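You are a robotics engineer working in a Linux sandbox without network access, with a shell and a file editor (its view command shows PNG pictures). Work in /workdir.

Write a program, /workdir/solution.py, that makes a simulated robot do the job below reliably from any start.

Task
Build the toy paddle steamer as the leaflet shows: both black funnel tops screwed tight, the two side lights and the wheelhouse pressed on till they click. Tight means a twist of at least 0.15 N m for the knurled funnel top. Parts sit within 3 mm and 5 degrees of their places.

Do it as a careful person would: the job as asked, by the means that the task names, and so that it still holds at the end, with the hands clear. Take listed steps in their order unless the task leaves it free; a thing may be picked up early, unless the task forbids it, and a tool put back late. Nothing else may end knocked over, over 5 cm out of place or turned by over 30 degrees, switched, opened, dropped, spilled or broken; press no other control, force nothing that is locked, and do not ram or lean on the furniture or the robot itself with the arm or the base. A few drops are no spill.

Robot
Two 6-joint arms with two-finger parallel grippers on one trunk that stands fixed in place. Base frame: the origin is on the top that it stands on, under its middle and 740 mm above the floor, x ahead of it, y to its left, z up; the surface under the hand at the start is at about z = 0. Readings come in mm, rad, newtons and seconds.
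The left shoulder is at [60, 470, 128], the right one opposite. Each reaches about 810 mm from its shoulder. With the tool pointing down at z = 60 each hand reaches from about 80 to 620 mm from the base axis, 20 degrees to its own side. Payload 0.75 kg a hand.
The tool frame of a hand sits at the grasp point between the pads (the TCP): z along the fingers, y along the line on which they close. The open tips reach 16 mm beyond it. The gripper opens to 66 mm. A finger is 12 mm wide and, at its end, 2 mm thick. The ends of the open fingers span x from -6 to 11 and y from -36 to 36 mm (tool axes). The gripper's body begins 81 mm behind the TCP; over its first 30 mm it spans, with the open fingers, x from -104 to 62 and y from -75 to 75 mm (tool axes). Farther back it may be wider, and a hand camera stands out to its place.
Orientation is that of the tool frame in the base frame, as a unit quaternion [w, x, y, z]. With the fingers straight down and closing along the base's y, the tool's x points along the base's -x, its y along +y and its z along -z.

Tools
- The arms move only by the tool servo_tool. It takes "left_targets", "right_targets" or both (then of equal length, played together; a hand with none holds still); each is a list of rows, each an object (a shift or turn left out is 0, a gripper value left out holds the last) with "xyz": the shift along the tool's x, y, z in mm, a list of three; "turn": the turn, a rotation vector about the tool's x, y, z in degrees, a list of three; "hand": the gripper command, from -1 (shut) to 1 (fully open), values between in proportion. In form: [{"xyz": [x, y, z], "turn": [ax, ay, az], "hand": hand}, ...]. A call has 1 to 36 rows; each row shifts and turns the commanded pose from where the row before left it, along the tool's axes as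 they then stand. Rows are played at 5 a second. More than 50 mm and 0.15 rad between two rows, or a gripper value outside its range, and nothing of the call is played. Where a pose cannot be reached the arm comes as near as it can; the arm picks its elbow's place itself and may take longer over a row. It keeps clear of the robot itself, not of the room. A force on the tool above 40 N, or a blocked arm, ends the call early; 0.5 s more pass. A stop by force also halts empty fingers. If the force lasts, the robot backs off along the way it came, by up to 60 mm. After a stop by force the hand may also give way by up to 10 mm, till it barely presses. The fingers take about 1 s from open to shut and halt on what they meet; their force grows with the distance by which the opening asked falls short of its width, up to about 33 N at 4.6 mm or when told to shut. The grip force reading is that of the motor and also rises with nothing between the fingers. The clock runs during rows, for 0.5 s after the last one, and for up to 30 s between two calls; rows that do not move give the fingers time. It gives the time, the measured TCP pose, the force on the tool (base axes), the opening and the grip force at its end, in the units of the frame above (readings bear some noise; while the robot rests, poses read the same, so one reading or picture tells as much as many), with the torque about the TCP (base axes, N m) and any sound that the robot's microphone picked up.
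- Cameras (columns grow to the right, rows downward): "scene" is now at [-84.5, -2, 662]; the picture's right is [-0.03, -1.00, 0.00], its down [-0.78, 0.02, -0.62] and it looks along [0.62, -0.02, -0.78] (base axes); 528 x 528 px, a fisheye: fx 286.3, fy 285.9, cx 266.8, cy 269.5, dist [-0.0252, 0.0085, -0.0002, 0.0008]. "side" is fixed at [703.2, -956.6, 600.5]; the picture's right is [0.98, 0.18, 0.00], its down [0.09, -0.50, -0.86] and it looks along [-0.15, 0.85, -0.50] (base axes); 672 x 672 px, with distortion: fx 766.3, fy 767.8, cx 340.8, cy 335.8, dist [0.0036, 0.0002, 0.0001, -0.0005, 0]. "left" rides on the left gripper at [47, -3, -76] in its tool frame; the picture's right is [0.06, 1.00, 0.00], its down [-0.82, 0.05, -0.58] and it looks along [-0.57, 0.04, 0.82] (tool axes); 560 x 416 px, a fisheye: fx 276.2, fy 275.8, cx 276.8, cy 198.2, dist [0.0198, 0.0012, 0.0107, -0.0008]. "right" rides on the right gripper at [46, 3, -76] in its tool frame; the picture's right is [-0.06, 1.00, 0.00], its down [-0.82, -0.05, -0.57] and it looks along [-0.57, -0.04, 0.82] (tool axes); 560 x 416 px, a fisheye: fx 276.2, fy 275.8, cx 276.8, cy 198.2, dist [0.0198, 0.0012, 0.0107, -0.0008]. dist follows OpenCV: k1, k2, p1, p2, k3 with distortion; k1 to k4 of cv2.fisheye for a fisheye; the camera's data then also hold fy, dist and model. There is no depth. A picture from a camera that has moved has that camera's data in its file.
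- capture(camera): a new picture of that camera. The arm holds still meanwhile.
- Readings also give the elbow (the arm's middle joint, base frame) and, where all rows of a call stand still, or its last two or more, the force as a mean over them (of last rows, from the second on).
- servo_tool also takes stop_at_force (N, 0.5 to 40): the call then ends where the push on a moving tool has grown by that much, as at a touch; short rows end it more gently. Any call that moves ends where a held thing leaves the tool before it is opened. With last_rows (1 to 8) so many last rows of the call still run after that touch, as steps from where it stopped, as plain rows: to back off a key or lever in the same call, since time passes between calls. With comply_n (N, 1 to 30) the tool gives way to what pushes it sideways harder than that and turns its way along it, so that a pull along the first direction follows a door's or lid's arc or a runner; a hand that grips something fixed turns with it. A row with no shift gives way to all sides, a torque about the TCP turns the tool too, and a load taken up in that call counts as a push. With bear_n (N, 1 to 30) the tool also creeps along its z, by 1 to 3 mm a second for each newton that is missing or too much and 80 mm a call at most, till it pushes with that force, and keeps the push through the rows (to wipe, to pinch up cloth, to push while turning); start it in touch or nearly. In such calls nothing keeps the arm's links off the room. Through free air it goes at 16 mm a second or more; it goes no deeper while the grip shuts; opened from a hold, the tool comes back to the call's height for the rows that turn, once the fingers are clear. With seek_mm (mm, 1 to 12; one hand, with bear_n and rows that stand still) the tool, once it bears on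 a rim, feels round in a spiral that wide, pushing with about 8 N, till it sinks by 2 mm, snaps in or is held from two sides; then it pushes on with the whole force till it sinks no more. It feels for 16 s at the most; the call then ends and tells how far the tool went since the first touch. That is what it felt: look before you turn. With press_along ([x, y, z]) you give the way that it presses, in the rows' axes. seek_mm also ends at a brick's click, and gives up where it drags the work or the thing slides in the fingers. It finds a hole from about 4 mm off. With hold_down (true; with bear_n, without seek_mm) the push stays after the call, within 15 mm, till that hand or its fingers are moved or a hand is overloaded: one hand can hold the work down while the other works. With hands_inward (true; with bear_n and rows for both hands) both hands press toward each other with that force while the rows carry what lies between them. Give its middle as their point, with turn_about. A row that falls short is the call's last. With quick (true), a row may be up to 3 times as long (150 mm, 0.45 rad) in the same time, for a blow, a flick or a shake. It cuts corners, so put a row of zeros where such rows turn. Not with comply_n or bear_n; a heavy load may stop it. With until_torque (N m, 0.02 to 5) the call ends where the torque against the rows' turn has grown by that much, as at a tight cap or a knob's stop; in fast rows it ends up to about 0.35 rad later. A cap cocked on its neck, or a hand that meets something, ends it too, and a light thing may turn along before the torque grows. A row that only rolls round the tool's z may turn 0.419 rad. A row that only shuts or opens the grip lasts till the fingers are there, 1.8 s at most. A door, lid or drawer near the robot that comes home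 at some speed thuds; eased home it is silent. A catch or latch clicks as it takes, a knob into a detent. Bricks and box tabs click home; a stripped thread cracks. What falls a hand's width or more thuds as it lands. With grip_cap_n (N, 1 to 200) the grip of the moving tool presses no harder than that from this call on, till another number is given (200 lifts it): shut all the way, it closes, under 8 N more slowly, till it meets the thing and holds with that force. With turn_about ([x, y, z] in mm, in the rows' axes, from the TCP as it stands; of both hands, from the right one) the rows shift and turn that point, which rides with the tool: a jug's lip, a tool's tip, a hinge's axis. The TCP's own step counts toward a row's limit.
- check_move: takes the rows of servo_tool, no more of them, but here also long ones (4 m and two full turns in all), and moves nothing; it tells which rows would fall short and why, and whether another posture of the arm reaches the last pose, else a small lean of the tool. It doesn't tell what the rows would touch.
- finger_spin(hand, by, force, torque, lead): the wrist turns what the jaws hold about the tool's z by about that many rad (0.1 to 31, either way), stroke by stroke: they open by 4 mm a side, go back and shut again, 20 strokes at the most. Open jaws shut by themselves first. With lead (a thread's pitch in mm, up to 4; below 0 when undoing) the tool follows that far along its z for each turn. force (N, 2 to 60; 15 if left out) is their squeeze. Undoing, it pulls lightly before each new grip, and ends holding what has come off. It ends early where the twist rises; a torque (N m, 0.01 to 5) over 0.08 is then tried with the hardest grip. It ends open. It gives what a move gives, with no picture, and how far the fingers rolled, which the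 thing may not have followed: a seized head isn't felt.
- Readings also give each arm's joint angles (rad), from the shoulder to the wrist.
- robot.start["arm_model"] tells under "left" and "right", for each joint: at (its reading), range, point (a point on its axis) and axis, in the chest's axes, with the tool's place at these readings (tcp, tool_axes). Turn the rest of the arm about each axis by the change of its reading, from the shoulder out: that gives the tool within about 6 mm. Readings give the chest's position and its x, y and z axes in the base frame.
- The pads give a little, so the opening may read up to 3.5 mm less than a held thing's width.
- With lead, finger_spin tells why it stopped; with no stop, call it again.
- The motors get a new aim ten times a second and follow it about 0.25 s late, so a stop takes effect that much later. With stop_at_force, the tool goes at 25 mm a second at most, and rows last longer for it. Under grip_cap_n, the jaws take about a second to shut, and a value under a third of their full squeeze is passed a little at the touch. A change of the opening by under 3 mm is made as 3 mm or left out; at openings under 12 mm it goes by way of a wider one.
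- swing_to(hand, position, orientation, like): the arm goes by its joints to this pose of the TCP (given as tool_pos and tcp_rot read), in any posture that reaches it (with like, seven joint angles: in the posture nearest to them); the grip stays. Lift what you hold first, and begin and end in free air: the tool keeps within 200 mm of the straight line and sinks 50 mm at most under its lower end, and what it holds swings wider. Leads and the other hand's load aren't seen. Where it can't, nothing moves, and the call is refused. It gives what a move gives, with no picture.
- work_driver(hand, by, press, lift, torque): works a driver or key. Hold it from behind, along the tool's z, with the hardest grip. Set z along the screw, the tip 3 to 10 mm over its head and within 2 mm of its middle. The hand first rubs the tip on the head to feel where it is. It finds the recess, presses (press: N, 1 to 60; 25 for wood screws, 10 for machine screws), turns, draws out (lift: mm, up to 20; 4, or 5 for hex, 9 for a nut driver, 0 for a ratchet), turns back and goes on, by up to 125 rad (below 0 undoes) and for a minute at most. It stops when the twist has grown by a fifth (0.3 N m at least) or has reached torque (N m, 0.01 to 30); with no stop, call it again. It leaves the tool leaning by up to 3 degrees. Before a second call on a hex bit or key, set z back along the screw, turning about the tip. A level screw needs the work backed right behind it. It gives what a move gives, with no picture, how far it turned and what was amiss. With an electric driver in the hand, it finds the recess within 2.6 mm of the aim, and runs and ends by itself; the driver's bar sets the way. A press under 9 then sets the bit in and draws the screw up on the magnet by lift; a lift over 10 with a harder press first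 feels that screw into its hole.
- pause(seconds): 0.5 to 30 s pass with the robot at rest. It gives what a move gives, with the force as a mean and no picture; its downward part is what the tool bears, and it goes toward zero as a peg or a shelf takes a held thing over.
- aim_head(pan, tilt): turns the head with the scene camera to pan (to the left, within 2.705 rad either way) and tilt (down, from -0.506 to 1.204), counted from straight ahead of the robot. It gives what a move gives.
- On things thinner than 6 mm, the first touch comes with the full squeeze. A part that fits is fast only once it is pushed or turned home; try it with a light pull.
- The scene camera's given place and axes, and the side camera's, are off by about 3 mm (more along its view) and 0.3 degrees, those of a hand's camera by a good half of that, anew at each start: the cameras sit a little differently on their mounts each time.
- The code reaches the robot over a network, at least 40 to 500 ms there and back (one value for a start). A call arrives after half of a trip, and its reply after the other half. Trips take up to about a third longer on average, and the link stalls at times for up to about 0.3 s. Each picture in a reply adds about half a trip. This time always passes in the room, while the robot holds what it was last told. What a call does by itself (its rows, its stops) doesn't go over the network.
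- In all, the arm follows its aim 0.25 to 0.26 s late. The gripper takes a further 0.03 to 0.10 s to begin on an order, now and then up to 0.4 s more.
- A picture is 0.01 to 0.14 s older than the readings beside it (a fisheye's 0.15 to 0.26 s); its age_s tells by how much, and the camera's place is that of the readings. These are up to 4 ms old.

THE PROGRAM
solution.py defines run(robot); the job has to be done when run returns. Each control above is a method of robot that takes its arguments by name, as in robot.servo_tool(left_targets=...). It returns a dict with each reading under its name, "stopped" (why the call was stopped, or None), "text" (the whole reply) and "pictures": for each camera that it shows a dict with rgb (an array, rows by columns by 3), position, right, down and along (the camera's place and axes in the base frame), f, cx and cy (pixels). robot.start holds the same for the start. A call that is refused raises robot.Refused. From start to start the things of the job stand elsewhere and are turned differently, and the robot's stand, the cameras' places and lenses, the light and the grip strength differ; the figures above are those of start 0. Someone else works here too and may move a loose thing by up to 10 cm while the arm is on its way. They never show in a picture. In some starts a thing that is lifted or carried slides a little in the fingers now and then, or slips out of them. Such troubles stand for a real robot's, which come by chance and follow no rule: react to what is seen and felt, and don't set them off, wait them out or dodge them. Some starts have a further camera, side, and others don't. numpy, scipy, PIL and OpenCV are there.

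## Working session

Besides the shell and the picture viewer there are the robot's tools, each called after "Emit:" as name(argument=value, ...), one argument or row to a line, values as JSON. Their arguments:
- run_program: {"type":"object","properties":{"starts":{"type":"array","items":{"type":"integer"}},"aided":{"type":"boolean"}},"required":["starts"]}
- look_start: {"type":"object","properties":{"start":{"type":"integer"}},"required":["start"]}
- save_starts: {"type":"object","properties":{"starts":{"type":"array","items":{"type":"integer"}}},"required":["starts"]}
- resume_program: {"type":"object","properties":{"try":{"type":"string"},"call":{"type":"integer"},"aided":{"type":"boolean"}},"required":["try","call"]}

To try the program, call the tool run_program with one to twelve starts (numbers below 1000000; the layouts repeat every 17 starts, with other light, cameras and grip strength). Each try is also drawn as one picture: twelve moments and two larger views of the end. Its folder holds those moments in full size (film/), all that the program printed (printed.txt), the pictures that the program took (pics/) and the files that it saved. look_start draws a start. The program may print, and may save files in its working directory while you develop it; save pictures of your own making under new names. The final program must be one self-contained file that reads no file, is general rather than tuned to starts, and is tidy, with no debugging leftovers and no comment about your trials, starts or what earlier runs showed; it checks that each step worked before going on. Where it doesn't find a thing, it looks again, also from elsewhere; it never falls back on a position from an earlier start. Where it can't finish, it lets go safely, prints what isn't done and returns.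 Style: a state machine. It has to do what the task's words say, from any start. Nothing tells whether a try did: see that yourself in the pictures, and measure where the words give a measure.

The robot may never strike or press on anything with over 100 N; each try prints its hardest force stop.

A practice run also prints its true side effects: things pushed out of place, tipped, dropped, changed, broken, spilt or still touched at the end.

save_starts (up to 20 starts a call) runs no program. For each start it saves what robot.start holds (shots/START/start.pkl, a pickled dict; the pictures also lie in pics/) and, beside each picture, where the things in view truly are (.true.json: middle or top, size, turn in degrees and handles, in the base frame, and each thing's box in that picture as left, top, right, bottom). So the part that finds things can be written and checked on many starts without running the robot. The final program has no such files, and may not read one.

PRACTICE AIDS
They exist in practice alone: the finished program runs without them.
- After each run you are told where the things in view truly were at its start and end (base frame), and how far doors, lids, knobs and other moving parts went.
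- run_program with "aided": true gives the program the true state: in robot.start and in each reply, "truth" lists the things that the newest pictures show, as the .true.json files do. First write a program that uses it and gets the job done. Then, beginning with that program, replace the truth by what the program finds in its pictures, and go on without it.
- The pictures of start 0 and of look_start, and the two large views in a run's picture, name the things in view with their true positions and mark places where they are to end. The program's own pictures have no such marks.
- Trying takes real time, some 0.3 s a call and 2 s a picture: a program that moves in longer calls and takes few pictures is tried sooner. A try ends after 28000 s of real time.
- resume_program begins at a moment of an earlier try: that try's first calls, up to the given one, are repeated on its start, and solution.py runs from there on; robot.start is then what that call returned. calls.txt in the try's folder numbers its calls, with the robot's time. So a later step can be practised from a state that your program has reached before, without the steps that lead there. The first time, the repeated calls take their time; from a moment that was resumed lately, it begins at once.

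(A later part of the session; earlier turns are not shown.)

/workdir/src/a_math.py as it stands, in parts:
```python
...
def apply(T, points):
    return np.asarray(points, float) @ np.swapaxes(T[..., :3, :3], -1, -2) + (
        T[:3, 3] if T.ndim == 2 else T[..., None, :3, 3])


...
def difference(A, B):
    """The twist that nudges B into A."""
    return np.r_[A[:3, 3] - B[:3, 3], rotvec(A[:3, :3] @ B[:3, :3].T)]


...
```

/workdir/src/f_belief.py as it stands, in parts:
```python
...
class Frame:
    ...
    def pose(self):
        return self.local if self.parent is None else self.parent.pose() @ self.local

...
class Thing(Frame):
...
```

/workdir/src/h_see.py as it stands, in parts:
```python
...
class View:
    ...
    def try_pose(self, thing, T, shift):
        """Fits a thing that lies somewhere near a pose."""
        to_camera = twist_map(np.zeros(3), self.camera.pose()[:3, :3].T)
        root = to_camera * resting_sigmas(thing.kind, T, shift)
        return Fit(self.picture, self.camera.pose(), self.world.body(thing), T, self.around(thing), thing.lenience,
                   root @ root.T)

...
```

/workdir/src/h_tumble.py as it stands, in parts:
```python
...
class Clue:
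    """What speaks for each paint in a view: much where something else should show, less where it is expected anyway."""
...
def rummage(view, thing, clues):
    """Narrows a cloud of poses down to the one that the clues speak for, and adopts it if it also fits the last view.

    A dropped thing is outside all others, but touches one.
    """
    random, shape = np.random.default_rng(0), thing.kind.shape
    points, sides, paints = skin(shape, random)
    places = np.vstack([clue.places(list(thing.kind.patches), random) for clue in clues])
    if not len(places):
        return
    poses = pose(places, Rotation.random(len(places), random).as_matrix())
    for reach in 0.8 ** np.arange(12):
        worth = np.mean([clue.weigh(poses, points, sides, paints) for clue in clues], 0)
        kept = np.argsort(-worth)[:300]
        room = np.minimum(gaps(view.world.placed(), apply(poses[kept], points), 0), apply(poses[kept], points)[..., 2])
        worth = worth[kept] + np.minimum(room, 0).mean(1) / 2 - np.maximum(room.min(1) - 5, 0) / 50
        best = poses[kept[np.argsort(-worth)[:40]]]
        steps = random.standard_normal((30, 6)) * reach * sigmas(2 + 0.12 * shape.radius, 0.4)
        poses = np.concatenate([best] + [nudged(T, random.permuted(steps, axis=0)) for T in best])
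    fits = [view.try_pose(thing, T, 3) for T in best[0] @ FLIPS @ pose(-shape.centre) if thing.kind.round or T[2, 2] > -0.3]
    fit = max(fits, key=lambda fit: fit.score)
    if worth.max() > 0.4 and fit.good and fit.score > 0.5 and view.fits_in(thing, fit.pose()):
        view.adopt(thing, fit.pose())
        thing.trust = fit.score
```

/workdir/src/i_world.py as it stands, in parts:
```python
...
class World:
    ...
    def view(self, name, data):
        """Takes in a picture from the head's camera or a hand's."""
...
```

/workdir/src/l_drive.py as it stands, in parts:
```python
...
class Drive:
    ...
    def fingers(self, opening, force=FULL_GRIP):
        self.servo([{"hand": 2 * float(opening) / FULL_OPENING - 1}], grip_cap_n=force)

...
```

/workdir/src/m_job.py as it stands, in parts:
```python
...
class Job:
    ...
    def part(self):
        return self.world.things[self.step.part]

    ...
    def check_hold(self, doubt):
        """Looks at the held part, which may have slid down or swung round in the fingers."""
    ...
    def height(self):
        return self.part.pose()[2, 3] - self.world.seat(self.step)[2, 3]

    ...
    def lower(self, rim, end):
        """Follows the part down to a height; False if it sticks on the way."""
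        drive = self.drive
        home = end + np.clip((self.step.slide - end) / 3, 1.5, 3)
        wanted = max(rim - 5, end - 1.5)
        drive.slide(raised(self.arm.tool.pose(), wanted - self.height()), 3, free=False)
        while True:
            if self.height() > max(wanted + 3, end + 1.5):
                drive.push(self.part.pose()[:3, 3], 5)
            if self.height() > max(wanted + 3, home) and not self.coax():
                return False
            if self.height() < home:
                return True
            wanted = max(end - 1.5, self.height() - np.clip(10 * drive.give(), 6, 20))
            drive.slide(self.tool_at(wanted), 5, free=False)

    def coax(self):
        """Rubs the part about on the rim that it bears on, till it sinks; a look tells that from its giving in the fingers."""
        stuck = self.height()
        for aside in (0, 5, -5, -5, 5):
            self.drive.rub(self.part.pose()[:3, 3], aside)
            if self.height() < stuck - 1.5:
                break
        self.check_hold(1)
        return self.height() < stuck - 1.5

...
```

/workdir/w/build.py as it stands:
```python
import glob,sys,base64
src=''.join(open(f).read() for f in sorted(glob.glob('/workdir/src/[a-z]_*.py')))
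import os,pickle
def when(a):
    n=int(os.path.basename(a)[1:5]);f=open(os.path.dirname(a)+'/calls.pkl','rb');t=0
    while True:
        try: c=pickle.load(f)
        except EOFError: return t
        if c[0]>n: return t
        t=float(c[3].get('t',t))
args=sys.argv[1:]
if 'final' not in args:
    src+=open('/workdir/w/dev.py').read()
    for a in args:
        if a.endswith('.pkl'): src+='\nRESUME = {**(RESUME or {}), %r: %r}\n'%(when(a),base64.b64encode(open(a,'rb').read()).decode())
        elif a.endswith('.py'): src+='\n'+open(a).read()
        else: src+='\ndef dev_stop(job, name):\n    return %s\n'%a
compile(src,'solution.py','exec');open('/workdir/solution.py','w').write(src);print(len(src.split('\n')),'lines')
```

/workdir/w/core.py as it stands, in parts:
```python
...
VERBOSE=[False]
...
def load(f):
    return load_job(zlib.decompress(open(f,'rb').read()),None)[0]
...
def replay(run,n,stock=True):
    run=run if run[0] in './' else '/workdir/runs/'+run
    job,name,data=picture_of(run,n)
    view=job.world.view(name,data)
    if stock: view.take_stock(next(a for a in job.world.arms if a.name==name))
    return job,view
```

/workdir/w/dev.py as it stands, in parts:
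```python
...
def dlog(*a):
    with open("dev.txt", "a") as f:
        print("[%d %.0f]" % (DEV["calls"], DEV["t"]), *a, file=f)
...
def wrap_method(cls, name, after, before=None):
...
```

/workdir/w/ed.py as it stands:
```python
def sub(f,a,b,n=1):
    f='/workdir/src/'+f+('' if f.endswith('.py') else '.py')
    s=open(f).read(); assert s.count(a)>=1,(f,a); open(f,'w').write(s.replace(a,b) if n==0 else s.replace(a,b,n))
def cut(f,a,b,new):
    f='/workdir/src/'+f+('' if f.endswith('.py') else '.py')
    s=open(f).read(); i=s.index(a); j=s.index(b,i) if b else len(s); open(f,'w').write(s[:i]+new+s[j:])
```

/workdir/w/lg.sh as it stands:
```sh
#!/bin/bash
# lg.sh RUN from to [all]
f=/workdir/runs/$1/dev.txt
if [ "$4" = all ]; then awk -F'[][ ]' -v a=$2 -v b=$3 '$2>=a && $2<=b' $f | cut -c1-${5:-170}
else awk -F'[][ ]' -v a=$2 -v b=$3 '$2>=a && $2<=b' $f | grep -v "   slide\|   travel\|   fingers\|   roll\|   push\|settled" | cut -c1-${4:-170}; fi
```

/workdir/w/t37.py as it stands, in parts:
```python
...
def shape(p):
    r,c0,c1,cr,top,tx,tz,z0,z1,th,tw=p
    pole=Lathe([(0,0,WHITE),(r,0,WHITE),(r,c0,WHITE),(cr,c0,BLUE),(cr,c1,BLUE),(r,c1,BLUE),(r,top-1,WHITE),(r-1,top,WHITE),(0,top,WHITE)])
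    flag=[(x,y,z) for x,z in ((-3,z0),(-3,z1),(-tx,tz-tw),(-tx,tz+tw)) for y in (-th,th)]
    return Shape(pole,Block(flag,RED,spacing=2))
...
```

```bash
cd /workdir/w; python - <<'EOF'
from ed import *
sub('m_job','''            if self.height() < home:
                return True
''','''            if self.height() < home:
                self.check_hold(1)
                return self.height() < home + 2
''')
sub('m_job','''"""Follows the part down to a height; False if it sticks on the way."""''','''"""Follows the part down to a height; False if it sticks on the way, or has only given in the fingers."""''')
sub('m_job','''        """Rubs the part about on the rim that it bears on, till it sinks; a look tells that from its giving in the fingers."""''','''        """Rubs the part about on the rim that it bears on, and tells whether it has sunk."""''')
EOF
cat >> dev.py <<'EOF'
wrap_method(Job, "check_hold", lambda j, o, p, d: dlog("  hold h %.1f -> %.1f" % (p[0], j.height()), "moved", difference(j.part.local, p[1]) * (1, 1, 1, 57, 57, 57)), lambda j, d: (j.height(), j.part.local))
_rummage = rummage
def rummage(view, thing, clues):
    t = time.process_time(); _rummage(view, thing, clues); T = thing.pose()
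    dlog("  rummage", thing.name, thing.found, apply(T, thing.kind.shape.centre).round(), T[:3, 2], "%.2f %.1fs" % (thing.trust, time.process_time() - t))
Thing.handled = True; Job.hold = None
EOF
cat > t53.py <<'EOF'
from core import *
import sys,time
VERBOSE[0]=True
run,name=sys.argv[1:3];clues=[]
for n in range(int(sys.argv[3]),int(sys.argv[4])+1):
    VERBOSE[0]=False;job,v=replay(run,n);VERBOSE[0]=True;W=job.world;th=W.things[name];th.found=False;th.trust=0
    clues=clues[-2:]+[Clue(v,th)]
    if len(clues)>1: print(n,end=' ');rummage(v,th,clues)
EOF
python t53.py 032_start70 roof 77 84; python t53.py 032_start67 boiler 41 46
```

```text
78   rummage roof True [345. -75.  70.] [-0.84  0.3   0.46] 0.83 4.3s
79   rummage roof True [347. -74.  69.] [-0.81  0.31  0.5 ] 0.64 5.5s
80   rummage roof True [345. -73.  71.] [-0.84  0.3   0.46] 0.54 5.6s
81   rummage roof True [345. -70.  77.] [-0.85  0.3   0.44] 0.71 5.4s
82   rummage roof True [345. -77.  74.] [-0.85  0.33  0.42] 0.72 5.2s
83   rummage roof True [348. -65.  76.] [ 0.88 -0.14 -0.45] 0.54 5.0s
84   rummage roof False [368. -84. 159.] [0. 0. 1.] 0.00 5.4s
42   rummage boiler False [ 509. -207.   41.] [-0.  0.  1.] 0.00 3.8s
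43   rummage boiler False [ 509. -207.   41.] [-0.  0.  1.] 0.00 4.5s
44   rummage boiler False [ 509. -207.   41.] [-0.  0.  1.] 0.00 4.3s
45   rummage boiler False [ 509. -207.   41.] [-0.  0.  1.] 0.00 4.4s
46   rummage boiler False [ 354. -325.   14.] [-0.06  1.   -0.  ] 0.00 4.3s
```

```bash
cd /workdir/w; python - <<'EOF'
from ed import *
sub('h_tumble','''    fits = [view.try_pose(thing, T, 3) for T in best[0] @ FLIPS @ pose(-shape.centre) if thing.kind.round or T[2, 2] > -0.3]
    fit = max(fits, key=lambda fit: fit.score)
''','''    fits = [view.try_pose(thing, T, 3) for T in best[0] @ FLIPS @ pose(-shape.centre)]
    fit = max(fits, key=lambda fit: fit.score * (thing.kind.round or fit.pose()[2, 2] > -0.3))
''')
EOF
ls ../runs/032_start70/ | grep '^s03[89]'; python build.py "len(job.todo) < 10 or job.setbacks >= 6 or DEV['t'] > 1200" ../runs/032_start70/s0399_choose.pkl
```

```text
s0381_choose.pkl
s0381_inspect.pkl
s0384_take.pkl
s0393_insert.pkl
s0397_recover.pkl
s0399_choose.pkl
2906 lines
```

Emit:
resume_program(
  try="032_start70",
  call=399,
)

```text
start 70: the program ran to its end; ended at 865 s after 51 calls; force stops 0; side effects: none; picture: runs/033_start70/film.png
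truly, at the start (base frame, mm): steamer hull middle [510.0, -86.0, 68.0], turned -8.0 degrees; toy boiler middle [542.0, -380.0, 25.0], turned 94.0 degrees; paddle wheel middle [637.0, -375.0, 27.0], turned 94.0 degrees; steamer deck middle [449.0, -501.0, 27.0], turned 96.0 degrees; steamer cabin middle [647.0, -506.0, 21.0], turned 94.0 degrees; cabin roof middle [552.0, -503.0, 21.0], turned 94.0 degrees; steamer funnel middle [353.0, 83.0, 20.0], turned 141.0 degrees; steamer funnel middle [437.0, 190.0, 24.0], turned 77.0 degrees; life ring middle [521.0, 251.0, 9.0], turned 163.0 degrees; flag mast middle [458.0, 257.0, 54.0], turned 90.0 degrees; toy captain middle [601.0, 190.0, 23.0], turned -131.0 degrees; toy sailor middle [581.0, 257.0, 23.0], turned 90.0 degrees; knurled funnel top middle [464.0, 118.0, 12.0], turned -141.0 degrees; knurled funnel top middle [657.0, 80.0, 8.0], turned -56.0 degrees; red side light middle [567.0, 125.0, 12.0], turned -172.0 degrees; green side light middle [533.0, 126.0, 12.0], turned 169.0 degrees
truly, at the end (base frame, mm): steamer hull middle [384.0, -92.0, 68.0], turned 78.0 degrees; toy boiler middle [381.0, -107.0, 41.0], turned 144.0 degrees; paddle wheel middle [356.0, -232.0, 29.0], turned 79.0 degrees; steamer deck middle [389.0, -69.0, 48.0], turned 78.0 degrees; steamer cabin middle [385.0, -85.0, 59.0], turned 78.0 degrees; cabin roof middle [385.0, -86.0, 85.0], turned 79.0 degrees; steamer funnel middle [353.0, 83.0, 20.0], turned 141.0 degrees; steamer funnel middle [438.0, 188.0, 24.0], turned 77.0 degrees; life ring middle [521.0, 249.0, 9.0], turned 163.0 degrees; flag mast middle [458.0, 255.0, 54.0], turned 90.0 degrees; toy captain middle [601.0, 188.0, 23.0], turned -131.0 degrees; toy sailor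 middle [581.0, 255.0, 23.0], turned 90.0 degrees; knurled funnel top middle [465.0, 116.0, 12.0], turned -141.0 degrees; knurled funnel top middle [657.0, 79.0, 8.0], turned -56.0 degrees; red side light middle [353.0, -42.0, 46.0], turned 63.0 degrees; green side light middle [432.0, -59.0, 46.0], turned 5.0 degrees
t 865 calls 450 pics 86 real 213 left 9
```

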